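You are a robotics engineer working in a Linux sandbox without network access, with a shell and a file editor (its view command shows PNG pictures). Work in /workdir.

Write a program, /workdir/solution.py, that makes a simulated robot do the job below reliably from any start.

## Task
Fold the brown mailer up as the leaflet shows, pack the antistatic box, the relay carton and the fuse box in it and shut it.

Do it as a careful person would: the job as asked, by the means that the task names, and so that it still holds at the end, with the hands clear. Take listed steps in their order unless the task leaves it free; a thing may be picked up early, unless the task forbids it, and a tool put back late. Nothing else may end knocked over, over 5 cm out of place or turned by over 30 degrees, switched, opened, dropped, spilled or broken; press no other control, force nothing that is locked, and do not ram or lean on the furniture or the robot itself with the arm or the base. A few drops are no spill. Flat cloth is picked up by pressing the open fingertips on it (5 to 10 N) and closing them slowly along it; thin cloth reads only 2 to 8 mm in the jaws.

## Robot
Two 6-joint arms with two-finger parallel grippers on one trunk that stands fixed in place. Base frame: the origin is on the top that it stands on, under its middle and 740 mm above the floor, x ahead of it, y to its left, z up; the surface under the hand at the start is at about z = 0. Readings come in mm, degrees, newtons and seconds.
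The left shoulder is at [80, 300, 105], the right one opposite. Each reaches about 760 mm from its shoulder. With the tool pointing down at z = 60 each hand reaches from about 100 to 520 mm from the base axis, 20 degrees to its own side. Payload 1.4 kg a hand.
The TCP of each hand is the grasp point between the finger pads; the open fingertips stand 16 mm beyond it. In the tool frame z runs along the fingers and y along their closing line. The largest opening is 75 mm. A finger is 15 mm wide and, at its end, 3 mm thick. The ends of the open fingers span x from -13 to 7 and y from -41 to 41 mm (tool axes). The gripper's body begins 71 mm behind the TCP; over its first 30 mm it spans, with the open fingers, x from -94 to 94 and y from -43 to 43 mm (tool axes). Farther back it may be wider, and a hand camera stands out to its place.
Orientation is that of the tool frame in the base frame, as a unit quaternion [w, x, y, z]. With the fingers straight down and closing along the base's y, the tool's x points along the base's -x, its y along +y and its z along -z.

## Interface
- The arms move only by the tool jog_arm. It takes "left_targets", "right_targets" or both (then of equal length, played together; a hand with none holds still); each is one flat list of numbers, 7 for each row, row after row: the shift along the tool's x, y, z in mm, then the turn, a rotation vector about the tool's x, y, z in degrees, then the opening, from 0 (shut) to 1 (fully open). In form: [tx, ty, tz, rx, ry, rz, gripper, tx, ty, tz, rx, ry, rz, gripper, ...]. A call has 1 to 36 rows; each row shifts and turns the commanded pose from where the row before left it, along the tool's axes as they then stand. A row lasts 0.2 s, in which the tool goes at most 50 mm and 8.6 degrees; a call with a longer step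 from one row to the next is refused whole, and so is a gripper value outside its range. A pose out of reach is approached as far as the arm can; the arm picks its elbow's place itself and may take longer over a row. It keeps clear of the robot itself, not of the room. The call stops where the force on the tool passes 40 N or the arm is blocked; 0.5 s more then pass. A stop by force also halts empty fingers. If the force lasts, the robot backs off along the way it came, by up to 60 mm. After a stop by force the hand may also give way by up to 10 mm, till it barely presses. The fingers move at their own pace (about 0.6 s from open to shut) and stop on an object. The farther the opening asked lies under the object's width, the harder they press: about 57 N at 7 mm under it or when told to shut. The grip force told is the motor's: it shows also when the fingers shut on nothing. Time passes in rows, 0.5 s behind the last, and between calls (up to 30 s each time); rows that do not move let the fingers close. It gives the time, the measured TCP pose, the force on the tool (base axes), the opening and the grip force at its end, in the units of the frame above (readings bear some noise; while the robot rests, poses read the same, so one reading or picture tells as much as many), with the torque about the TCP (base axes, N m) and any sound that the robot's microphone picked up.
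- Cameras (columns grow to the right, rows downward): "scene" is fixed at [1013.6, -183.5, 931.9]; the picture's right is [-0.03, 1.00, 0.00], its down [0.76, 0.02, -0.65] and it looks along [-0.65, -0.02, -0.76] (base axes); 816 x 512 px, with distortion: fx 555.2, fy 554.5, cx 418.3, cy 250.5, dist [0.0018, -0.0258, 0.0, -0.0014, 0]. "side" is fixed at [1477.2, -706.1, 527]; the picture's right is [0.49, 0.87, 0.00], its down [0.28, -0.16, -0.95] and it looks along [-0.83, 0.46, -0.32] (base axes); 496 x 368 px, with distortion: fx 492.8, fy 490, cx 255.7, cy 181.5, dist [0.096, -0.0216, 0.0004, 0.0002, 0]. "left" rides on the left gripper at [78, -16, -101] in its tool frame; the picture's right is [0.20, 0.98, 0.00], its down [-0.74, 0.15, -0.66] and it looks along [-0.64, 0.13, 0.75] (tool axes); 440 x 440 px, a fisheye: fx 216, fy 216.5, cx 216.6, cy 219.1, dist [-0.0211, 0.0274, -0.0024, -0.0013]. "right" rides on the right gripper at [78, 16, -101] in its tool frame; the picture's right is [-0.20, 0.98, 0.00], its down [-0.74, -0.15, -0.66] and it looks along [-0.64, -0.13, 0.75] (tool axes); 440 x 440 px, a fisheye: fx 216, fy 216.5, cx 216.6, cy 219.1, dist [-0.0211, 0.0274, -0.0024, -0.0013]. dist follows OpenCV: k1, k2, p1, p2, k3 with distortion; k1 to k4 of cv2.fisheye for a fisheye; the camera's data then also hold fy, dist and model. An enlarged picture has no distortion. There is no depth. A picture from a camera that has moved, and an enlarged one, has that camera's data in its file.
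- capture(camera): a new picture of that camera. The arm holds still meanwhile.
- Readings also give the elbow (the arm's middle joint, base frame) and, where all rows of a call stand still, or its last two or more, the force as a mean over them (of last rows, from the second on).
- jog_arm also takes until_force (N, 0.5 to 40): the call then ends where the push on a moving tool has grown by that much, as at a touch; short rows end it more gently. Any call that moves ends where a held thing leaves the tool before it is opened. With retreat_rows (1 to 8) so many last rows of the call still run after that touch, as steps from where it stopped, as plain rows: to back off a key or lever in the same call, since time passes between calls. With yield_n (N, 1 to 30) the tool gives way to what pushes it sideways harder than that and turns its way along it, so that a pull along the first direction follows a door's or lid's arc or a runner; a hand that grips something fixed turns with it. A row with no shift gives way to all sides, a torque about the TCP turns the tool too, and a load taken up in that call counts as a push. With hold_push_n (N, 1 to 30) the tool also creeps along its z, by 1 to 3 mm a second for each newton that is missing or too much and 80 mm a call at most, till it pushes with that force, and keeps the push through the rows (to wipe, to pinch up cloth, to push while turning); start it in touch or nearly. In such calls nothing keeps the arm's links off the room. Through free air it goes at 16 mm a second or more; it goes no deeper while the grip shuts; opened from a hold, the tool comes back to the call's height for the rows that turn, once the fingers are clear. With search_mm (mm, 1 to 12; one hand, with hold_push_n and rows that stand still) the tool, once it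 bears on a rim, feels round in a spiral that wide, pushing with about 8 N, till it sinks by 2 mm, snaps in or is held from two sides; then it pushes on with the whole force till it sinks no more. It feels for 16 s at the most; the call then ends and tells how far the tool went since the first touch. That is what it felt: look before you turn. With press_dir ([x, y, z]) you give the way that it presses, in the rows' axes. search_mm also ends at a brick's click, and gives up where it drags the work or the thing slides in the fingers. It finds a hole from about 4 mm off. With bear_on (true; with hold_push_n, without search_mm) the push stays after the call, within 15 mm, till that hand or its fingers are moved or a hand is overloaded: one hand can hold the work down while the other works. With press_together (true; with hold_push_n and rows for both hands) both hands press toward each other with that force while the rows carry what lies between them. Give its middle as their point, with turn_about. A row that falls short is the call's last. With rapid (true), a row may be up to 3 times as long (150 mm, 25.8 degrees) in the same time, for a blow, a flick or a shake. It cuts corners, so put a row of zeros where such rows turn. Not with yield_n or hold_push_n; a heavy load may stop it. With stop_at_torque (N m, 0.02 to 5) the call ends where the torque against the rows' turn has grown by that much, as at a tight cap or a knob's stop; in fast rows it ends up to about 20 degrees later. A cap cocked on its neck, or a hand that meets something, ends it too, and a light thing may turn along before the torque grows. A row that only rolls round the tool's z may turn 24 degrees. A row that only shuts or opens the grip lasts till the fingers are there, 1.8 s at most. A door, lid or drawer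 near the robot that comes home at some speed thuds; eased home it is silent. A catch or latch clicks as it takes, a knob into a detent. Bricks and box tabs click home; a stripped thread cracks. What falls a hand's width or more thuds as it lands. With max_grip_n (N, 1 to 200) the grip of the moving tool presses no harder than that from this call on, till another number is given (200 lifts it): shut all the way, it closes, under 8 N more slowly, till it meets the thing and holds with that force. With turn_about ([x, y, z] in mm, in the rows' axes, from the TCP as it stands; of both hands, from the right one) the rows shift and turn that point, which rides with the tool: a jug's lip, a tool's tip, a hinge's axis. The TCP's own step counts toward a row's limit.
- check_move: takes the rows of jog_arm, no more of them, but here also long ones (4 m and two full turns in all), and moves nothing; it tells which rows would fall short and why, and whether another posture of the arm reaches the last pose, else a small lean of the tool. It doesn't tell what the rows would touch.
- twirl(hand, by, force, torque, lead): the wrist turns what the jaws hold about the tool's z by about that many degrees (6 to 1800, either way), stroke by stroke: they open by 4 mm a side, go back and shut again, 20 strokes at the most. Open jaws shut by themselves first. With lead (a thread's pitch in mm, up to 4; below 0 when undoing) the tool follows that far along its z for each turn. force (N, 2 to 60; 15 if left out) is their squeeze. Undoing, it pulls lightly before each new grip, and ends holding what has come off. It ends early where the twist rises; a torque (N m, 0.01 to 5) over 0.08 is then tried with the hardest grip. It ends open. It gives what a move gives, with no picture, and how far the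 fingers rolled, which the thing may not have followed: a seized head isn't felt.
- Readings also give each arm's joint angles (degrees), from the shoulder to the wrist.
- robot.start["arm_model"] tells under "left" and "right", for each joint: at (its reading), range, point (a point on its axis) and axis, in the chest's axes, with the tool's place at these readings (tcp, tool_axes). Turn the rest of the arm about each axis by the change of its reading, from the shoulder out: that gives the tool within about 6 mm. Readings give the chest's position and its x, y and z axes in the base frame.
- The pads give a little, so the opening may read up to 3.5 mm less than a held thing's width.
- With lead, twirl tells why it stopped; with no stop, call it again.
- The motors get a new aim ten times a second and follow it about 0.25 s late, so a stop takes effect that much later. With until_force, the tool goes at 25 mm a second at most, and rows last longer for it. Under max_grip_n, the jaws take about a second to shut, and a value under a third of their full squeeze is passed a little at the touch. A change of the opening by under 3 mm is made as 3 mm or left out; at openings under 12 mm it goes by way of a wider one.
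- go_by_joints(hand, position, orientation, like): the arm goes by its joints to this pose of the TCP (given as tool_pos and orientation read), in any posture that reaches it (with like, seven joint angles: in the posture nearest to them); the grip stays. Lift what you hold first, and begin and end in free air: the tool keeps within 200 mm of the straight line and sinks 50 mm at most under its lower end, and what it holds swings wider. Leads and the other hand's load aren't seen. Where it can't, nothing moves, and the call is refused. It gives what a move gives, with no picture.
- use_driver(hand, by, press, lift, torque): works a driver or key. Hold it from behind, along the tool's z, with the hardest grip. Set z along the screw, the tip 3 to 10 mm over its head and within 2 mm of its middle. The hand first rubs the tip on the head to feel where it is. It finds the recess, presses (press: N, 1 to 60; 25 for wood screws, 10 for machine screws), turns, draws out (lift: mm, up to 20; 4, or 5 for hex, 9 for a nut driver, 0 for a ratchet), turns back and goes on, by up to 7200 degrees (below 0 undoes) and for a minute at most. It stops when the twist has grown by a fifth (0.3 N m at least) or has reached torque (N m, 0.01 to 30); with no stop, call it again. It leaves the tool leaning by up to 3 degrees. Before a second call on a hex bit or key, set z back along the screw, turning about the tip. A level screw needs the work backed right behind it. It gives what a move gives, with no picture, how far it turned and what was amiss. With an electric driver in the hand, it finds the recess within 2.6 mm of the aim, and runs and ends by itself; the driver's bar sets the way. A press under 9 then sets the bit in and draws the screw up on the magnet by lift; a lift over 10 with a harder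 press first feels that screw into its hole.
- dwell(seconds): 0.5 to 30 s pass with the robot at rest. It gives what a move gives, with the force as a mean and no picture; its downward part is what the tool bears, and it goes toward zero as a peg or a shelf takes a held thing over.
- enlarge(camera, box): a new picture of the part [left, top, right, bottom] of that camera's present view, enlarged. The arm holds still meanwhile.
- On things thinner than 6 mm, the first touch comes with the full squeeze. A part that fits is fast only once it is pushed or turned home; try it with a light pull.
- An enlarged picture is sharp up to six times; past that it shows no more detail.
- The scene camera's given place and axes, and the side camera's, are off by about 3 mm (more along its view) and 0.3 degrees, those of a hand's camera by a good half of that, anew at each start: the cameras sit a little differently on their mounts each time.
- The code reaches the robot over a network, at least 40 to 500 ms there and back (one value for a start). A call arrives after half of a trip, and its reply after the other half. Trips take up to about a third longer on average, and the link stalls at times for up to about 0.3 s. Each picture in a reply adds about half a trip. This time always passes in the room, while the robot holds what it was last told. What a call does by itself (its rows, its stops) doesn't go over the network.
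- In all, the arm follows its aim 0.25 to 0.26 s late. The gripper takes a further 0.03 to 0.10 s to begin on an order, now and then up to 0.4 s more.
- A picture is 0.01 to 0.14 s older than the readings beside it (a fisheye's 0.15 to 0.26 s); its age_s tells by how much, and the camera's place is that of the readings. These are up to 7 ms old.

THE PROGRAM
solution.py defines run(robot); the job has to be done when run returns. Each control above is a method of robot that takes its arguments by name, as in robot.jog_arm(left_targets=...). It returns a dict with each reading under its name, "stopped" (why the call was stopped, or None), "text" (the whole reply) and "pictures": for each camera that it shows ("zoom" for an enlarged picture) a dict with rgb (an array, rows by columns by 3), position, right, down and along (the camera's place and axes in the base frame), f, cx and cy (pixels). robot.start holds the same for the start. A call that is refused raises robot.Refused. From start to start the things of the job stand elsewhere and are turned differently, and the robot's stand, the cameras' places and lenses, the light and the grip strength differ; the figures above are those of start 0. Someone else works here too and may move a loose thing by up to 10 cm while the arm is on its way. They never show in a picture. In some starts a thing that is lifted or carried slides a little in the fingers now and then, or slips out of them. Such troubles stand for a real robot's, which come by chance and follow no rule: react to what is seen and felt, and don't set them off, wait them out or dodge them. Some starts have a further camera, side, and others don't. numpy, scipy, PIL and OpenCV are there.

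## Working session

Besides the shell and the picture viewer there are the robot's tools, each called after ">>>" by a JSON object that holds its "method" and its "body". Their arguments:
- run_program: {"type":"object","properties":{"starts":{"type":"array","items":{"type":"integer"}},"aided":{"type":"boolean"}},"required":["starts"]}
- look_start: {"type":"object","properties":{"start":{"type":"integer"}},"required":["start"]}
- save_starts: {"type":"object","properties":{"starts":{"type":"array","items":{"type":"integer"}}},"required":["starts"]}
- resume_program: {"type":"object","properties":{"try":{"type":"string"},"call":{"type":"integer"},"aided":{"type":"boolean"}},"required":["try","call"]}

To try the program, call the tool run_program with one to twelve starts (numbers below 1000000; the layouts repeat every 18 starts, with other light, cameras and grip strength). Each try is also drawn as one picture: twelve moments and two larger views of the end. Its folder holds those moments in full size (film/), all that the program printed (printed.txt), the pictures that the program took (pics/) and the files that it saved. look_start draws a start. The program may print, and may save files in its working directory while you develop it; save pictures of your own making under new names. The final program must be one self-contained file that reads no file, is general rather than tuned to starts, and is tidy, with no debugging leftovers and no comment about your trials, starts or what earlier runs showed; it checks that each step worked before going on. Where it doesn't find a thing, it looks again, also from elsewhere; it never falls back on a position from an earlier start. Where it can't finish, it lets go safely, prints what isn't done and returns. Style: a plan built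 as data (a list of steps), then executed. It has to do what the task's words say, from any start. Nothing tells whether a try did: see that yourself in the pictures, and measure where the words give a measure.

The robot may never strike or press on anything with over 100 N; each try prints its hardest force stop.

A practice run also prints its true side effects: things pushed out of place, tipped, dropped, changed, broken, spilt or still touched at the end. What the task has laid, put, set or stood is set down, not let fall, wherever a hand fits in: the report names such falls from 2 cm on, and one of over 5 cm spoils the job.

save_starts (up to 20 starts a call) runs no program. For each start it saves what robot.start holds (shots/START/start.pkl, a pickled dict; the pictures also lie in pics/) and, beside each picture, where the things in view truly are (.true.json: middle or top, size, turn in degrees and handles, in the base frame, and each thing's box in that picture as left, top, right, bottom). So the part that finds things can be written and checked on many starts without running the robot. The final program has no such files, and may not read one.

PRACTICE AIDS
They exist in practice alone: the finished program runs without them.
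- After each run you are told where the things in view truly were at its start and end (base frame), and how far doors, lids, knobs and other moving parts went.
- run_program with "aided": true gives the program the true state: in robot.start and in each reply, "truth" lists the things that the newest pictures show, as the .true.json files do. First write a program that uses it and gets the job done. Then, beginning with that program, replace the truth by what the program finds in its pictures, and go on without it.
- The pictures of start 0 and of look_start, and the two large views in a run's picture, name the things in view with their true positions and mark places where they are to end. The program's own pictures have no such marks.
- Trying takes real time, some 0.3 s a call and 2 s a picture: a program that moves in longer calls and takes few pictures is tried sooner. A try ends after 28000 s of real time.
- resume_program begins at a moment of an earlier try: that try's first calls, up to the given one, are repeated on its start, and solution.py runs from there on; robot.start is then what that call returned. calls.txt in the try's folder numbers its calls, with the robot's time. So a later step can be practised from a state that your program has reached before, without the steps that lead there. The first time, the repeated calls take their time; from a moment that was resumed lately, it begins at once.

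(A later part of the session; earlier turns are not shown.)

```bash
cd /workdir; cat src/shape.py src/sight.py
```

```text
from core import *


# ---------------------------------------------------------------- the mailer
# Its frame: X along the base, +Y toward the lid. A panel is (parent, point on its hinge, way out, outline).

def arc(x, y, radius, first, last, count):
    return [(x + radius * cos(a), y + radius * sin(a)) for a in np.linspace(first, last, count)]


def disc(x, y, radius):
    return np.array(arc(x, y, radius, 0, 330, 12))


def mirrored(points, flip):
    points = np.array(points, float)
    return np.vstack([points, points[::-1] * flip])


PANELS = {
    "base": (None, None, None, mirrored([(108.3, -66.6), (108.3, 66.6)], (-1, 1))),
    "front": ("base", (0, -66.6), (0, -1), mirrored([*arc(0, -134, 11, 60, 0, 2), (105, -134), (105, -66.6)], (-1, 1))),
    "back": ("base", (0, 66.6), (0, 1), mirrored([(105, 66.6), (105, 134.6)], (-1, 1))),
    "lid": ("back", (0, 134.6), (0, 1), mirrored([(97, 134.6), (97, 263.5)], (-1, 1))),
    "tuck": ("lid", (0, 263.5), (0, 1), mirrored([(92.8, 263.5), *arc(70.8, 303.5, 22, 0, 90, 4)], (-1, 1))),
}
for s, k in ((1, "+"), (-1, "-")):
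    for name, parent, hinge, outline in (
            ("outer", "base", 108.3, mirrored([(108.3, 68), (176.3, 68)], (1, -1))),
            ("top", "outer" + k, 176.3, mirrored([(176.3, 63.6), (183, 63.6)], (1, -1))),
            ("inner", "top" + k, 183, mirrored([(183, 63.6), (248, 60)], (1, -1))),
            ("front ear", "front", 105, [(105, -69.5), (105, -132.5), (142, -130), (166, -117), (166, -70)]),
            ("back ear", "back", 105, [(105, 69.5), (105, 132.5), (142, 130), (166, 117), (166, 70)]),
            ("wing", "lid", 97, [(97, 135), (112, 140), (124, 148), (140, 165), (155.4, 190), (155.4, 236), (97, 257)])):
        PANELS[name + k] = (parent, (s * hinge, 0), (s, 0), np.array(outline, float) * (s, 1))

BLANK = mirrored([*arc(0, -134, 11, 90, 0, 4), (105, -134), (105, -132.5), (142, -130), (166, -117), (166, -73),
                  (163, -69.5), (176.3, -68), (176.3, -63.6), (248, -60), (248, -46.5), (250, -45), (250, -25),
                  (248, -23), (248, 23), (250, 25), (250, 45), (248, 46.5), (248, 60), (176.3, 63.6), (176.3, 68),
                  (163, 69.5), (166, 73), (166, 117), (142, 130), (105, 132.5), (105, 134.6), (100, 136), (112, 140),
                  (124, 148), (140, 165), (155.4, 190), (155.4, 236), (97, 257), (97, 263.3), (92.8, 263.3),
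                  *arc(70.8, 303.5, 22, 0, 90, 5)], (-1, 1))


def frame(panel, angles):
    """Takes a panel's points on the flat blank to where they are with the creases at `angles`."""
    parent, hinge, out, _ = PANELS[panel]
    if parent is None:
        return np.eye(4)
    p, R = np.array([*hinge, 1.5]), rot(np.array([out[1], -out[0], 0]) * angles.get(panel, 0))
    return frame(parent, angles) @ pose(p - R @ p, R)


def lifted(points, z=0.0):
    return np.c_[points, np.zeros(len(points)) + z]


def depth(outline, point):
    """How far (mm) a point lies inside an outline; below 0 outside."""
    return cv2.pointPolygonTest(np.asarray(outline, np.float32)[:, :2].copy(), (float(point[0]), float(point[1])), True)


def along(outline, step):
    """Points along an anticlockwise outline, with their outward normals."""
    points, normals = [], []
    for a, b in zip(outline, np.roll(outline, -1, 0)):
        length = np.linalg.norm(b - a)
        if length >= 8:
            t, count = (b - a) / length, max(1, int((length - 3) / step))
            points += [a + (1.5 + (i + 0.5) / count * (length - 3)) * t for i in range(count)]
            normals += [(t[1], -t[0])] * count
    return np.array(points), np.array(normals)


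class Item:
    def __init__(self, name, size, tint):
        self.name, self.size, self.tint = name, np.array(size, float), np.array(tint)
        self.corners = np.array([(x, y, z) for z in (0, 1) for x, y in ((.5, .5), (-.5, .5), (-.5, -.5), (.5, -.5))]) * size
        self.T = None

    def outline(self, T=None):
        return apply(self.T if T is None else T, self.corners[:4])[:, :2]


CARD_TINT = np.array([0.092, -0.073])        # tints are (log red/green, log blue/green), less the table's
ITEMS = {"antistatic box": ((105, 54, 18), (0.30, 0.26)),
         "relay carton": ((70, 45, 18), (-0.50, 0.65)),
         "fuse box": ((56, 36, 17), (0.07, -0.72))}
from shape import *


# ---------------------------------------------------------------- seeing

class View:
    """A picture, and the place T of the camera that took it."""

    def __init__(self, picture, camera):
        self.lens, self.camera = picture, camera
        self.given = self.T = pose(picture["position"], np.c_[picture["right"], picture["down"], picture["along"]])
        self.log = np.log(cv2.GaussianBlur(picture["rgb"].astype(np.float32), (0, 0), 0.7) + 4)
        self.tint = self.log[..., [0, 2]] - self.log[..., [1]]
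        self.size = np.array(self.log.shape[1::-1])

    def project(self, P, T=None):
        T, lens = self.T if T is None else T, self.lens
        x, y, z = np.moveaxis((np.asarray(P, float) - T[:3, 3]) @ T[:3, :3], -1, 0)
        if lens.get("model") == "fisheye":
            r, k = np.hypot(x, y) + 1e-9, lens["dist"]
            a = np.arctan2(r, z)
            u, v = np.array([x, y]) / r * a * (1 + k[0] * a ** 2 + k[1] * a ** 4 + k[2] * a ** 6 + k[3] * a ** 8)
        else:
            u, v = np.clip(np.array([x, y]) / np.maximum(z, 1e-3), -1.8, 1.8)
            if lens.get("model") == "radial":
                k, r = lens["dist"], u * u + v * v
                g = 1 + k[0] * r + k[1] * r ** 2 + k[4] * r ** 3
                u, v = u * g + 2 * k[2] * u * v + k[3] * (r + 2 * u * u), v * g + k[2] * (r + 2 * v * v) + 2 * k[3] * u * v
        return np.stack([lens["f"] * u + lens["cx"], lens.get("fy", lens["f"]) * v + lens["cy"]], -1)

    def holds(self, pixels, margin=0):
        return ((pixels >= margin) & (pixels <= self.size - 1 - margin)).all(-1)

    def scale(self, P):
        """Pixels per millimetre at P."""
        return self.lens["f"] / np.linalg.norm(P - self.T[:3, 3], axis=-1)


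def sample(image, pixels):
    pixels = np.asarray(pixels, np.float32)
    grid = pixels if pixels.ndim == 3 else pixels[None]
    values = cv2.remap(image, grid[..., 0].copy(), grid[..., 1].copy(), cv2.INTER_LINEAR, borderMode=cv2.BORDER_REPLICATE)
    return values if pixels.ndim == 3 else values[0]


CELL = 4.0                                   # mm per cell of the map of the table top
CORNER = np.array([-400.0, -900.0])
CELLS = lifted(np.mgrid[0:325, 0:450].reshape(2, -1).T * CELL + CORNER).reshape(325, 450, 3)


def cover(outlines):
    """The map's cells that the outlines cover."""
    mask = np.zeros(CELLS.shape[:2], np.uint8)
    for outline in outlines:
        cv2.fillPoly(mask, [np.round((outline[:, :2] - CORNER)[:, ::-1] / CELL * 16).astype(np.int32)], 1, shift=4)
    return mask


def from_above(view, image, z=0):
    pixels = view.project(CELLS + z * UP)
    return sample(image, pixels), view.holds(pixels)


def table_tint(view, M=None):
    """The table's tint in this picture: of two common tints that lie the card's tint apart (on the blank M, if given)."""
    tint, seen = from_above(view, cv2.blur(view.tint, (3, 3)))
    table = card = np.hypot(CELLS[..., 0] - 250, CELLS[..., 1]) < 550
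    if M is not None:
        card = cover([apply(M, lifted(BLANK))]) > 0
        table = ~card & (cv2.dilate(card.astype(np.uint8), np.ones((41, 41))) > 0)
    bins = np.arange(-0.7, 0.5, 0.01)
    table, card = (cv2.GaussianBlur(np.histogram2d(*(tint[seen & where] - d).T, (bins, bins))[0], (0, 0), 1.5)
                   for where, d in ((table, 0), (card, CARD_TINT)))
    return bins[list(np.unravel_index(np.argmax(table * card), table.shape))] + 0.005


def card_and_table(view):
    """Masks of what looks like card and of what looks like table."""
    tint = cv2.blur(view.tint, (3, 3)) - view.table
    to_card, to_table = np.linalg.norm(tint - CARD_TINT, axis=-1), np.linalg.norm(tint, axis=-1)
    return (to_card < np.minimum(to_table, 0.09)), (to_table < np.minimum(to_card, 0.07))


def find_table(views):
    """The corners of the least rectangle round what the views show of the table."""
    mask = 0
    for view in views:
        table, seen = from_above(view, card_and_table(view)[1].astype(np.float32))
        mask = mask | cv2.morphologyEx(((table > 0.5) & seen).astype(np.uint8), cv2.MORPH_OPEN, np.ones((7, 7)))
    _, labels, stats, _ = cv2.connectedComponentsWithStats(mask)
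    large = 1 + np.flatnonzero(stats[1:, cv2.CC_STAT_AREA] > 500)
    cells = CELLS[np.isin(labels, large)][:, :2].astype(np.float32)
    return cv2.boxPoints(cv2.minAreaRect(cells)) if len(cells) else None


def front_part(table, margin):
    """The table less a margin along its rear edges, behind which the room may stand close."""
    corners = np.array(table, float)
    for i in range(4):
        out = unit((table[i] + table[i - 1]) / 2 - table.mean(0))
        corners[[i, i - 1]] -= margin * out * (out[0] < -0.3)
    return corners


def find_blank(views):
    """The pose of the flat blank whose outline best parts card from table, and the share of it that is seen."""
    votes = 0
    for view in views:
        card, table = card_and_table(view)
        vote, seen = from_above(view, card.astype(np.float32) - table)
        votes = votes + vote * seen
    votes, best = np.clip(votes, -1, 1).astype(np.float32), (0, None)
    for yaw in range(0, 360, 3):
        outline = apply(place(0, 0, yaw), lifted(BLANK))[:, 1::-1] / CELL + 95
        inside = cv2.fillPoly(np.zeros((191, 191), np.float32), [np.round(outline * 16).astype(np.int32)], 1, shift=4)
        scores = cv2.filter2D(votes, -1, 2 * inside - cv2.dilate(inside, np.ones((13, 13))), borderType=cv2.BORDER_CONSTANT)
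        cell = np.unravel_index(np.argmax(scores), scores.shape)
        if scores[cell] / inside.sum() > best[0]:
            best = (scores[cell] / inside.sum(), place(*CELLS[cell][:2], yaw))
    return best[1], best[0]


def find_item(view, item, table, z=0, near=None):
    """The pose of an item lying at height z, and the misfit (mm) of its outline; None if it isn't seen."""
    tint = view.tint - view.table
    share = tint @ item.tint / (item.tint @ item.tint)
    stray = np.abs(tint @ [-item.tint[1], item.tint[0]]) / (item.tint @ item.tint)
    mask = ((share > 0.5) & (stray < 0.15 + 0.2 * share)).astype(np.uint8)
    above, seen = from_above(view, mask.astype(np.float32), z + item.size[2])
    allowed = seen * cover([table])
    if near is not None:
        allowed *= np.linalg.norm(CELLS[..., :2] - near[:2], axis=-1) < 160
    radius, ring = np.hypot(*item.size[:2]) / 2, np.zeros((61, 61), np.float32)
    cv2.circle(ring, (30, 30), int(radius / CELL) + 12, -1, -1)
    cv2.circle(ring, (30, 30), int(radius / CELL) + 2, 1, -1)
    scores = cv2.filter2D(above * seen, -1, ring) * cv2.erode(allowed, np.ones((7, 7)))
    cell = np.unravel_index(np.argmax(scores), scores.shape)
    if scores[cell] * CELL ** 2 < 0.08 * item.size[0] * item.size[1]:
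        return None
    centre, reach = CELLS[cell] + z * UP, radius + 25
    around = view.project([centre + (reach * cos(a), reach * sin(a), h) for a in range(0, 360, 30) for h in (0, 18)])
    mask = mask * cv2.fillPoly(np.zeros_like(mask), [cv2.convexHull(np.round(around).astype(np.int32))], 1)
    _, labels, stats, _ = cv2.connectedComponentsWithStats(mask)
    areas = stats[1:, cv2.CC_STAT_AREA]
    pixels = np.argwhere(np.isin(labels, 1 + np.flatnonzero(areas > 0.1 * areas.max())))[:, ::-1]
    ways = np.array([(cos(a), sin(a)) for a in range(0, 360, 10)])
    extent, scale = (pixels @ ways.T).max(0) + 0.3, view.scale(centre)
    posed = lambda x: pose(z * UP) @ place(*x)
    misfit = lambda x: ((view.project(apply(posed(x), item.corners)) @ ways.T).max(0) - extent) / scale
    fit = min((least_squares(misfit, [*centre[:2], yaw], max_nfev=20) for yaw in (0, 45, 90, 135)), key=lambda f: f.cost)
    return posed(fit.x), np.sqrt(np.mean(fit.fun ** 2))


RIM, RIM_NORMALS = along(BLANK, 6)


def match_blank(view, T, reach):
    """Points of the flat blank's rim, as camera T (mailer frame) sees it, with the nearest step from card to table."""
    faces_camera = ((T[:2, 3] - RIM) * RIM_NORMALS).sum(1) > 0
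    points = lifted(RIM, np.where(faces_camera, 0, 3))
    pixels = view.project(points, T)
    side = view.project(points + lifted(RIM_NORMALS[:, ::-1] * (-1, 1)), T) - pixels
    side /= np.linalg.norm(side, axis=1, keepdims=True) + 1e-9
    out = side[:, ::-1] * (1, -1)
    out *= np.sign(((view.project(points + lifted(RIM_NORMALS), T) - pixels) * out).sum(1, keepdims=True))
    steps = np.arange(-reach - 4, reach + 4.1, 0.5)
    lines = pixels[:, None] + steps[:, None] * out[:, None]
    log = np.mean([sample(view.log, lines + k * side[:, None]) for k in (-2, 0, 2)], axis=0)
    tint = log[..., [0, 2]] - log[..., [1]] - view.table
    card = tint @ CARD_TINT / (CARD_TINT @ CARD_TINT)
    slope = lambda a: gaussian_filter1d(a, 2, axis=1, order=1) * 2
    strength = (np.clip(slope(log[..., 1]), -0.05, 0.2) - 0.6 * slope(card))[:, 8:-8]
    strength *= (card[:, 2:-14] > 0.55) & (np.linalg.norm(tint[:, 16:], axis=-1) < 0.09)
    best, each = np.clip(strength.argmax(1), 1, strength.shape[1] - 2), np.arange(len(points))
    before, peak, after = (strength[each, best + k] for k in (-1, 0, 1))
    shift = steps[8 + best] + 0.25 * np.clip((before - after) / (before - 2 * peak + after - 1e-9), -2, 2)
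    good = (peak > 0.06) & (peak >= np.maximum(before, after)) & view.holds(pixels, 6)
    return points[good], (pixels + shift[:, None] * out)[good], out[good]


def nudge(x):
    return pose(x[:3], rot(x[3:]))


def sight_blank(view, M, doubt):
    """The camera's pose in the frame of the flat blank and its covariance, from a guess `doubt` degrees off."""
    card, table = card_and_table(view)
    votes, guess = card.astype(np.float32) - table, inv(M) @ view.T
    inner, outer = lifted(RIM - 7 * RIM_NORMALS), lifted(RIM + 7 * RIM_NORMALS)

    def agreement(T):
        a, b = view.project(inner, T), view.project(outer, T)
        return np.sum(np.maximum(sample(votes, a), 0) * np.maximum(-sample(votes, b), 0) * view.holds(a))

    turns = np.linspace(-doubt, doubt, 13)
    guess = max((guess @ pose(R=rot([a, b, c])) for a in turns for b in turns for c in turns[2:-2:2]), key=agreement)
    x, prior = np.zeros(6), np.array([15, 15, 15, 4, 4, 4])
    for reach in (12, 9, 6, 4, 3, 3):
        points, pixels, out = match_blank(view, guess @ nudge(x), reach)
        if len(points) < 50:
            return None
        misfit = lambda x: np.r_[((view.project(points, guess @ nudge(x)) - pixels) * out).sum(1), x / prior]
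        fit = least_squares(misfit, x, loss="cauchy", f_scale=max(0.6, reach / 5), max_nfev=12)
        x = fit.x
    if np.sum(np.abs(fit.fun[:-6]) < 1) < 50:
        return None
    return guess @ nudge(x), 9 * np.linalg.inv(fit.jac.T @ fit.jac)


class Eyes:
    """The cameras, and what has been learnt of their true places and of the arms' true joint angles."""

    def __init__(self, rig):
        self.rig, self.pictures = rig, rig.robot.start["pictures"]
        self.fixed = [c for c in ("scene", "side") if c in self.pictures]
        self.errors = {c: np.zeros(12 if c in HANDS else 6) for c in (*HANDS, *self.fixed)}
        self.tints, self.sightings, self.blanks = {c: [] for c in self.errors}, [], []

    def true_place(self, view, error):
        if view.camera in HANDS:
            arm, (q, tool) = self.rig.arm[view.camera], view.posture
            return arm.fk(q + error[6:]) @ inv(arm.fk(q)) @ view.given @ nudge(error[:6])
        p = self.pictures[view.camera]
        given = pose(p["position"], np.c_[p["right"], p["down"], p["along"]])
        return given @ nudge(error) @ inv(given) @ view.given

    def view(self, camera, picture):
        view = View(picture, camera)
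        if camera in HANDS:
            view.posture = (self.rig.arm[camera].q, self.rig.arm[camera].measured)
        view.T = self.true_place(view, self.errors[camera])
        view.table = np.median(self.tints[camera], axis=0) if self.tints[camera] else table_tint(view)
        return view

    def capture(self, camera):
        return self.view(camera, self.rig.robot.capture(camera=camera)["pictures"][camera])

    def enlarge(self, camera, points):
        """An enlarged view of a fixed camera that takes in the given points; None if it doesn't see them."""
        whole = self.view(camera, self.pictures[camera])
        pixels = whole.project(points)
        low, high = np.maximum(pixels.min(0) - 6, 0), np.minimum(pixels.max(0) + 6, whole.size)
        if (high - low).min() < 24:
            return None
        reply = self.rig.robot.enlarge(camera=camera, box=[int(v) for v in (*low, *high)])
        return self.view(camera, reply["pictures"]["zoom"])

    def calibrate(self, views, M):
        """Fit cameras, joint offsets and the blank's pose to these views of it and to the earlier ones."""
        self.blanks.append([*M[:2, 3], heading(M)])
        for view in views:
            view.table = table_tint(view, M)
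            sighting = sight_blank(view, M, 2 if view.camera in self.fixed else 8)
            if sighting:
                self.tints[view.camera].append(view.table)
                slack = np.diag([0.7, 0.7, 0.7, 0.2, 0.2, 0.2]) * (view.camera in HANDS)
                weights = np.linalg.cholesky(np.linalg.inv(sighting[1] + slack ** 2)).T
                self.sightings.append((view, len(self.blanks) - 1, sighting[0], weights))
        spread = np.concatenate([[1.5] * 3 + [0.2] * 3 + [0.8, 0.8, 0.8, 2.5, 2.5, 3] if c in HANDS else [3, 3, 8, 0.3, 0.3, 0.3]
                                 for c in self.errors])
        cuts = np.cumsum([len(e) for e in self.errors.values()])

        def misfit(x):
            *errors, blanks = np.split(x, cuts)
            errors, rows = dict(zip(self.errors, errors)), [x[:len(spread)] / spread]
            for view, blank, T, weights in self.sightings:
                D = inv(place(*blanks[3 * blank:3 * blank + 3]) @ T) @ self.true_place(view, errors[view.camera])
                rows.append(weights @ np.r_[D[:3, 3], rotvec(D[:3, :3])])
            return np.concatenate(rows)

        fit = least_squares(misfit, np.concatenate([*self.errors.values(), *self.blanks]), loss="soft_l1", f_scale=2, max_nfev=25)
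        *errors, blanks = np.split(fit.x, cuts)
        self.errors, self.blanks = dict(zip(self.errors, errors)), list(blanks.reshape(-1, 3))
        self.misfit = fit.fun[len(spread):].reshape(-1, 6)
        for h in HANDS:
            arm = self.rig.arm[h]
            arm.goal, arm.offset = arm.goal - arm.offset + self.errors[h][6:], self.errors[h][6:]
        for view in views:
            view.T = self.true_place(view, self.errors[view.camera])
            view.table = np.median(self.tints[view.camera] or [view.table], axis=0)
        return place(*self.blanks[-1])
```

```bash
cd /workdir; cat src/hand.py src/fold.py
```

```text
from sight import *


# ---------------------------------------------------------------- a hand at the mailer

EDGE = np.array([7.0, 0.0, 16.0])            # the corner of the fingertips on the camera's side


def finger(side, opening, x=1.5):
    """The tip of one finger, in tool axes."""
    return np.array([x, side * (opening / 2 + 1.5), 16.0])


def between(x, keys):
    """Interpolate a table {x: values}."""
    return [np.interp(x, list(keys), column) for column in zip(*keys.values())]


class Hand:
    """A hand whose poses are given in the mailer's frame as for the left hand; the right hand mirrors them."""

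    def __init__(self, job, name):
        self.job, self.rig, self.name, self.arm = job, job.rig, name, job.rig.arm[name]
        self.sign = 1 if name == "left" else -1
        self.side = "+" if name == "left" else "-"

    def world(self):
        return self.job.M @ np.diag([self.sign, 1, 1, 1.0])

    def way(self, T, grip=None, force=None, tip=TIP, straight=True):
        flip = np.array([1, self.sign, 1, 1.0])
        return Way(self.world() @ T * flip, grip, None if force is None else self.world()[:3, :3] @ force, tip * flip[:3], straight)

    def to(self, p, R, grip=None, force=None, tip=TIP, straight=True):
        return self.way(at(p, R, tip), grip, force, tip, straight)

    def local(self, T):
        return np.linalg.inv(self.world()) @ T * [1, self.sign, 1, 1.0]

    def tip(self, tip=TIP):
        return apply(self.local(self.arm.true()), tip)

    def lag(self):
        """How far the fingertips stand from their goal."""
        return self.tip() - apply(self.local(self.arm.fk(self.arm.goal)), TIP)

    def go(self, *ways, **options):
        self.rig.move(**{self.name: ways}, **options)

    def reach(self, *ways, within=1.5, **options):
        """Go through free air and come to stand exactly."""
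        self.go(*ways, still=1, **options)
        self.rig.settle(self.name, within=within)

    def follow(self, way, gain):
        """Go to `way` against whatever holds the hand back."""
        self.go(way, speed=50, still=1)
        self.arm.pull(gain, 9)

    def grip(self, opening, squeeze=None, rows=4):
        self.go(Way(grip=opening), still=rows, squeeze=squeeze)
        return self.arm.opening

    def hold(self, p, R, force, opening, tip=TIP):
        """Press the mailer down at p with the fingertips."""
        p = np.array(p, float)
        self.reach(self.to([*p[:2], 115], R, opening, None, tip, False), self.to(p + 10 * UP, R, tip=tip), within=2)
        self.go(self.to(p, R, tip=tip), self.to(p, R, None, -force * UP, tip), speed=70, still=1)

    def lift(self, height=115):
        """Ease off and rise straight up."""
        T = self.arm.true()
        self.arm.trim = np.zeros(6)
        self.go(Way(T), speed=100)
        self.go(Way(pose(max(height - self.arm.tip()[2], 0) * UP) @ T), speed=140)

    def home(self):
        """The pose from which the hand's camera looks at the mailer."""
        return self.to([205, -25, 170], lean(0, 45, 90), 75, straight=False)
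from hand import *


# ---------------------------------------------------------------- folding
# A crease keeps a little over half of the angle that it was bent to, so every panel is bent well past its place.

def pry(hand, edge, out, width, camera, angle):
    """Raise a flat flap: one fingertip pins it at its crease, the other takes its edge, and the hand tips over."""
    edge, out, camera = (np.array([*v, 0.0]) for v in (edge, out, camera))
    R = axes(-UP, camera)
    side = -np.sign(R[:, 1] @ out)

    def pinning(p, turn, opening, **options):
        return hand.way(at(p, rot(np.cross(out, UP) * turn) @ R, finger(side, opening)), **options)

    pin, wide = edge - (width - 1.5) * out + 3 * UP, min(75, width + 9)
    hand.reach(pinning(pin + 100 * UP, -2, wide, grip=wide, straight=False), pinning(pin + 9 * UP, -2, wide))
    hand.go(pinning(pin, -3, wide), pinning(pin, -3, wide, force=-23 * UP, tip=finger(side, 34)), speed=50, still=2)
    hand.job.note("pry down", hand)
    opening = hand.grip(width - 16, 10, 5)
    hand.job.note("pry shut", hand)
    tip = finger(side, opening)
    pin = hand.tip(tip) * (1, 1, 0) + 3 * UP
    for turn in (10, angle):
        hand.go(pinning(pin, turn, opening, force=-14 * UP, tip=tip), speed=60, turn=30)
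        hand.job.note(f"pry {turn}", hand)
    hand.grip(75, 200, 3)
    hand.go(pinning(pin + 7 * UP, angle, opening), pinning(pin + 47 * UP - 7 * out, angle, opening),
            pinning(pin + 107 * UP - 7 * out, 0, opening), speed=120)


def raise_back(hand, holder, angles):
    """Pinch the raised wing, roll lid and back wall over the base, and bend the lid back on the return."""
    def pinch(wing, back=0, lid=0, x=140, gap=0):
        return frame("wing+", {"back": back, "lid": lid, "wing+": wing}) @ pose((x, 200, 1.5 + gap), axes((-1, 0, 0), (0, -1, 0)))

    first, wing = angles["back"], angles["wing" + hand.side]
    holder.hold((170, -10, 3), lean(0, 35, 90), 20, 0)
    if first < 20:
        R = pinch(52)[:3, :3]
        edge = apply(frame("wing+", {"wing+": wing}), (155.4, 200, 1.5)) + 10 * R[:, 1] * np.sign(R[2, 1])
        scoop = lambda depth: pose(edge + (depth - 16) * R[:, 2], R)
        hand.reach(hand.way(pose(70 * UP) @ scoop(-20), 38, straight=False), hand.way(scoop(-12)))
        hand.go(hand.way(scoop(17)), speed=50)
        hand.go(hand.way(pinch(40, x=154, gap=10)), hand.way(pinch(55, x=154, gap=15)), hand.way(pinch(55, gap=8)), hand.way(pinch(55)), speed=40)
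    else:
        hand.reach(hand.way(pinch(wing, first, angles["lid"], 215), 55, straight=False), hand.way(pinch(wing, first, angles["lid"])))
    if hand.grip(0, 200, 5) < 1:
        raise Failed("the wing is not in the fingers")
    hand.job.note("pinch", hand)
    rolled = lambda back, **options: hand.way(pinch(np.interp(back, (15, 90, 150, 170), (55, 5, -15, -25)), back), **options)
    for backs in ((15, 30, 45), (60, 75, 90), (105, 120, 135), (150, 160, 170)):
        if backs[-1] > first:
            hand.go(*[rolled(back) for back in backs if back > first], speed=80, turn=30)
            hand.job.note(f"roll {backs[-1]}", hand)
    for force in (18, 22, 25, 28, 28):
        hand.go(rolled(170, force=-force * UP), speed=60, still=8)
        hand.job.note("press", hand)
        if hand.tip()[2] < 32:
            break
    hand.go(rolled(165), Way(pose(110 * UP) @ rolled(170).T), speed=80)
    for back, lid, angle in ((120, 10, -5), (100, 0, 0), (90, -20, 15), (90, -40, 25), (90, -60, 40), (85, -30, 20)):
        hand.go(hand.way(pinch(angle, back, lid)), speed=80, turn=30)
        hand.job.note(f"back {back} {lid}", hand)
    hand.grip(38, rows=3)
    hand.go(Way(hand.arm.true() @ pose((0, 0, -70))))
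    holder.lift()


def raise_front(hand, holder):
    """Slip the fingertips under the front wall's edge and push it over along its arc."""
    def on_wall(angle, radius, inward=0.0, onward=0.0, up=0, **options):
        share = np.clip((angle - 30) / 60, 0, 1)
        out, on = np.array([0, -cos(angle), sin(angle)]), np.array([0, sin(angle), cos(angle)])
        R = lean(-30 + 30 * share, 45 - 10 * share, -5 + 5 * share)
        return hand.to(np.array([28, -66.6, 1.5 + up]) + radius * out, R, force=onward * on - inward * out, **options)

    def where():
        _, y, z = hand.tip() - (0, -66.6, 1.5)
        return np.degrees(np.arctan2(z, -y)), np.hypot(y, z)

    holder.hold((45, 27, 3), lean(0, 32, 0), 20, 30)
    hand.reach(on_wall(0, 86, up=90, grip=0, straight=False), on_wall(0, 86, up=1))
    hand.go(on_wall(1, 68), on_wall(1, 66, 4, 1), speed=40, still=1)
    angle, extra = 0, 1.5
    for _ in range(20):
        before, (angle, radius) = angle, where()
        aim, extra = 12 + 1.1 * angle, np.clip(extra + 0.2 * (8 - angle + before), 0, 7)
        if aim > 145:
            hand.go(on_wall(152, 55, 3, 20), speed=50, still=12)
            hand.job.note("press", hand)
            break
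        radius = max(55, min(radius, 68) - 3 * (aim > 45))
        hand.go(on_wall(aim, radius, 4 * np.clip((70 - aim) / 30, 0, 1), 1.5 + 0.03 * aim + extra), speed=50)
        hand.job.note(f"front {aim:.0f}", hand)
    hand.go(*[on_wall(a, 55) for a in (140, 110, 80) if a < angle + 15], on_wall(70, 115), speed=80)
    holder.lift()


def fold_ear(hand, wall, wall_angle, first):
    """Sweep an ear from angle `first` round into the box."""
    ear, end = wall + " ear+", 1 if wall == "back" else -1
    keys = ({-40: (-5, 61, 62, 29), 0: (-5, 61, 65, 29), 45: (-5, 57, 65, 31), 135: (-8, 56, 65, 32)} if wall == "back" else
            {-60: (0, 15, 110, 36), 0: (0, 25, 120, 36), 135: (15, 35, 135, 36)})

    def behind(angle, radius=46, gap=5, push=0.0, up=0, **options):
        toward, tilt, camera, height = between(angle, keys)
        F = frame(ear, {wall: wall_angle, ear: angle})
        p = apply(F, (105 + radius, end * (66.6 + height), -gap)) + up * UP
        return hand.to(p, lean(toward, tilt, camera), force=push * F[:3, 2], **options)

    if wall == "back":
        hand.go(behind(max(first, -15), 100, 0, up=60, grip=0, straight=False), behind(first + 4, 90, 0), behind(first, 66, 16), speed=120)
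        hand.go(behind(first, 55, 8, 1), behind(first + 10, 50, 6, 1.5), speed=60)
    else:
        hand.go(behind(first, 46, 14, up=80, grip=0, straight=False), behind(first, 46, 14), speed=120)
    for angles in ((-20, -10, 5), (20, 35, 50), (70, 90, 110), (125, 145)):
        ways = [behind(a, push=1.5) for a in angles if a > first]
        if ways:
            hand.go(*ways, speed=60)
            hand.job.note(f"{wall} ear {angles[-1]}", hand)
    hand.go(behind(120), behind(90), behind(60, gap=8), behind(50, 75, 12, up=15), speed=100)
    hand.lift()


def at_side(hand, x, z, tilt, opening=0, force=(0, 0), **options):
    """A way that puts the outer fingertip at (x, z) of the side wall's middle."""
    return hand.to((x, -6, z), lean(0, tilt, 90), opening, np.array([force[0], 0, force[1]]), finger(-1, opening), **options)


def round_side(hand, angle, radius, tilt, opening=0):
    return at_side(hand, 108 + radius * cos(angle), 1.5 + radius * sin(angle), tilt, opening, (-sin(angle), cos(angle)))


def raise_side(hand, overhangs):
    """Slip the fingertips under the end of a side panel, which is pried up or overhangs the table, and stand it up."""
    low = -14 if overhangs else 4
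    hand.reach(at_side(hand, 266, 70, 44, straight=False), at_side(hand, 260 + 6 * overhangs, low + 3, 44), within=1.2)
    hand.go(at_side(hand, 250, low, 44), at_side(hand, 241, low, 45, force=(-1, -1)), at_side(hand, 231, 16, 55, force=(-1, 0)),
            at_side(hand, 217, 22, 58, force=(-1, 0)), speed=40)
    hand.job.note("in", hand)
    hand.go(*[round_side(hand, a, 108, 58) for a in (18, 30, 45, 60, 75, 90, 102)], speed=70)
    hand.job.note("raised", hand)
    hand.go(at_side(hand, 130, 100, 62), at_side(hand, 190, 85, 70), speed=120)


def roll_side(hand):
    """Take the side panel between the fingers and roll its inner wall over into the box."""
    hand.go(at_side(hand, 190, 62, 72, 32), speed=120, still=2)
    for angle, tilt in ((52, 72), (70, 68), (86, 65), (100, 62)):
        hand.go(round_side(hand, angle, 86, tilt, 32), speed=60)
    hand.job.note("again", hand)
    shift = np.clip(hand.lag()[0] + 1, 0, 10)    # a wall that is pushed past upright swings the ears into the way
    roll = ((94, 86, 62, 4, 2), (87, 80, 47, 4, 5), (83, 71, 35, 3, 8), (83, 60, 27, 2, 9), (78, 45, 14, 2, 7))
    for first in (0, 2, 2):
        for x, z, tilt, inward, down in roll[first:]:
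            hand.go(at_side(hand, x + shift, z, tilt, 32, (-inward, -down)), speed=50)
            hand.job.note(f"over {z}", hand)
            shift += 0.7 * max(hand.lag()[0], 0) * (z < 85)
        if hand.lag()[2] < 15:
            break
        shift += 3
        hand.go(at_side(hand, 90 + shift, 80, 35, 32), speed=50, still=2)
    else:
        raise Failed("the inner wall doesn't go down")
    hand.go(*[at_side(hand, x + shift, z, tilt, 32, (-3, -5)) for x, z, tilt in ((80, 32, 5), (80, 24, 0), (82, 18, -6))], speed=40)
    hand.job.note("in", hand)


def lock_side(hand):
    """Pinch the double wall and draw it down over the slots, then press on its top until the tabs click."""
    hand.grip(0, 200, 3)
    hand.go(at_side(hand, 104, 26, 0), speed=40)
    for attempt in range(3):
        hand.job.note("shut", hand)
        if hand.arm.opening < 9.6:
            break
        hand.grip(0 if attempt % 2 else max(0.8, hand.arm.opening - 9), 200, 3)
    width = hand.arm.opening
    for less in (1.5, 2.0, 2.6):
        hand.grip(max(width - less, 0))
        if hand.arm.squeeze < 24:
            break
    opening, squeeze = hand.arm.grip, min(hand.arm.squeeze, 22)
    hand.go(at_side(hand, 104 - opening / 2, hand.tip()[2] - 2, 0, opening, (0, -squeeze)),
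            at_side(hand, 104 - opening / 2, 12, 0, opening, (0, -1.25 * squeeze)), speed=25, still=2)
    hand.job.note("down", hand)
    middle = hand.tip()[0]
    hand.go(hand.to((middle, -6, 14), lean(0, 0, 90), 24), still=3)
    hand.go(hand.to((middle - 3, -6, 100), lean(0, 0, 90)))
    hand.grip(0, rows=2)
    top = lambda z, force: hand.to((middle - 0.5, -6, z), lean(0, 0, 90), force=-force * UP)
    hand.reach(top(80, 0))
    for force in (22, 30):
        if hand.rig.heard.count("click") < 2:
            hand.go(top(71, 0 if force < 30 else 22), top(71, force), speed=40, still=3)
            hand.job.note("top", hand)
    hand.lift()


def crease_tuck(hand, lid):
    """Pinch the tuck flap at its end and bend it forward; its spring is what will hold the lid shut."""
    def pinch(angle, x=68, **options):
        return hand.way(frame("tuck", {"back": 89, "lid": lid, "tuck": angle}) @ at((x, 298, 1.5), axes((-1, 0, 0), (0, -1, 0))), **options)

    first = hand.job.angles["tuck"]
    hand.reach(pinch(first, 160, grip=55, straight=False), pinch(first), within=2)
    hand.grip(0, 200, 5)
    hand.job.note("pinch", hand)
    for angle in (30, 60, 90, 115):
        if angle > first:
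            hand.go(pinch(max(angle - 15, first)), pinch(angle), speed=100)
            hand.job.note(f"tuck {angle}", hand)
    hand.go(*[pinch(a) for a in (100, 85, 70, 60)], speed=100)
    hand.grip(30, rows=3)
    hand.go(Way(hand.arm.true() @ pose((0, 0, -70))))


def crease_wing(hand, lid):
    """Sweep a wing forward with one finger while the other passes behind the lid, then pinch the two together."""
    F, R = frame("lid", {"back": 89, "lid": lid}), axes((-cos(20), -sin(20), 0), (0, -1, 0))
    tip = finger(np.sign(R[2, 1]), 66)

    def behind(angle, gap=3, radius=45, push=0, **options):
        normal = np.array([-sin(angle), 0, cos(angle)])
        p = np.array([97 + radius * cos(angle), 190, 1.5 + radius * sin(angle)]) - gap * normal
        return hand.way(F @ at(p, R, tip), 66, F[:3, :3] @ normal * push, tip, **options)

    hand.go(behind(0, 20, 85, straight=False), behind(0, 14), still=1)
    for angles in ((0, 15), (30, 45), (60, 75), (90, 105), (120, 135)):
        hand.go(*[behind(a, push=2) for a in angles], speed=60)
        hand.job.note(f"wing {angles[-1]}", hand)
    hand.go(behind(135))
    hand.grip(9, 200, 5)
    hand.job.note("pinch", hand)
    hand.grip(66, rows=3)
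    hand.go(behind(110), behind(90, 10), behind(70, 20, 60), behind(30, 20, 85), speed=100)


def shut_lid(hand, holder, first, spring):
    """Span the corner of lid and tuck flap with the fingers, squeeze it sharp, swing it into the box and press the lid home."""
    def corner(lid, tuck, out=0, wider=0, down=0.0, onward=0.0):
        F = frame("lid", {"back": 89, "lid": lid})
        a, b = apply(F, (5, 233.5, 0)), apply(frame("tuck", {"back": 89, "lid": lid, "tuck": tuck}), (5, 300.5, 0))
        inward, side = unit(np.cross((1, 0, 0), b - a)), np.array([1.0, 0, 0])
        inward *= np.sign(inward @ ((a + b) / 2 - apply(F, (5, 263.5, 1.5))))
        R = axes(inward * cos(60) - side * sin(60), inward * sin(60) + side * cos(60))
        return hand.to((a + b) / 2 - out * inward, R, min(75, np.linalg.norm(b - a) + wider), onward * F[:3, 2] - down * UP, EDGE)

    above = corner(first, spring, 15, 20)
    hand.reach(Way(pose(hand.world()[:3, :3] @ (125, 0, 65)) @ above.T, 75, straight=False), Way(pose(45 * UP) @ above.T), above, within=2)
    for lid in (first, *[a for a in (-5, 8, 20) if a > first]):
        hand.go(corner(lid, spring, -2, 10, onward=1.2 * (lid > first)), speed=50)
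    hand.job.note("lid", hand)
    for tuck, down, wider in ((spring, 0, 0), (72, 2, 0), (87, 3, 0), (102, 3.5, -2), (117, 4, -4), (120, 4, -7)):
        hand.follow(corner(17, tuck, 0, wider, down, 0.6), 0.7)
        hand.job.note(f"fold {tuck}", hand)
    for lid in (26, 35, 43, 52, 61, 70):
        hand.follow(corner(lid, 120, 0, -9, min(3, (70 - lid) / 10), 0.6), 0.4)
        hand.job.note(f"lid {lid}", hand)
        if lid == 61:
            T = holder.arm.true()
            holder.go(Way(T), Way(pose(holder.world()[:3, :3] @ (60, 0, 35)) @ T), speed=120)
    start, level = hand.local(hand.arm.fk(hand.arm.goal)), pose(R=lean(0, 55, 0))
    rear = lambda opening: finger(np.sign(start[1, 1]), opening - 3, 7)
    p = apply(start, rear(hand.arm.grip))
    for opening, share in ((38, 0.3), (52, 0.6), (70, 1)):
        hand.follow(hand.to(p, blend(start, level, share)[:3, :3], opening, -0.5 * UP, rear(opening)), 0.3)
        hand.job.note(f"open {opening}", hand)
    for z in (90, 80, 71):
        hand.follow(hand.to([*p[:2], z], level[:3, :3], 70, -2 * UP, rear(70)), 0.6)
        hand.job.note(f"down {z}", hand)
    hand.go(hand.to([*p[:2], 70], level[:3, :3], 70, -10 * UP, rear(70)), still=3)
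    hand.lift(150)
```

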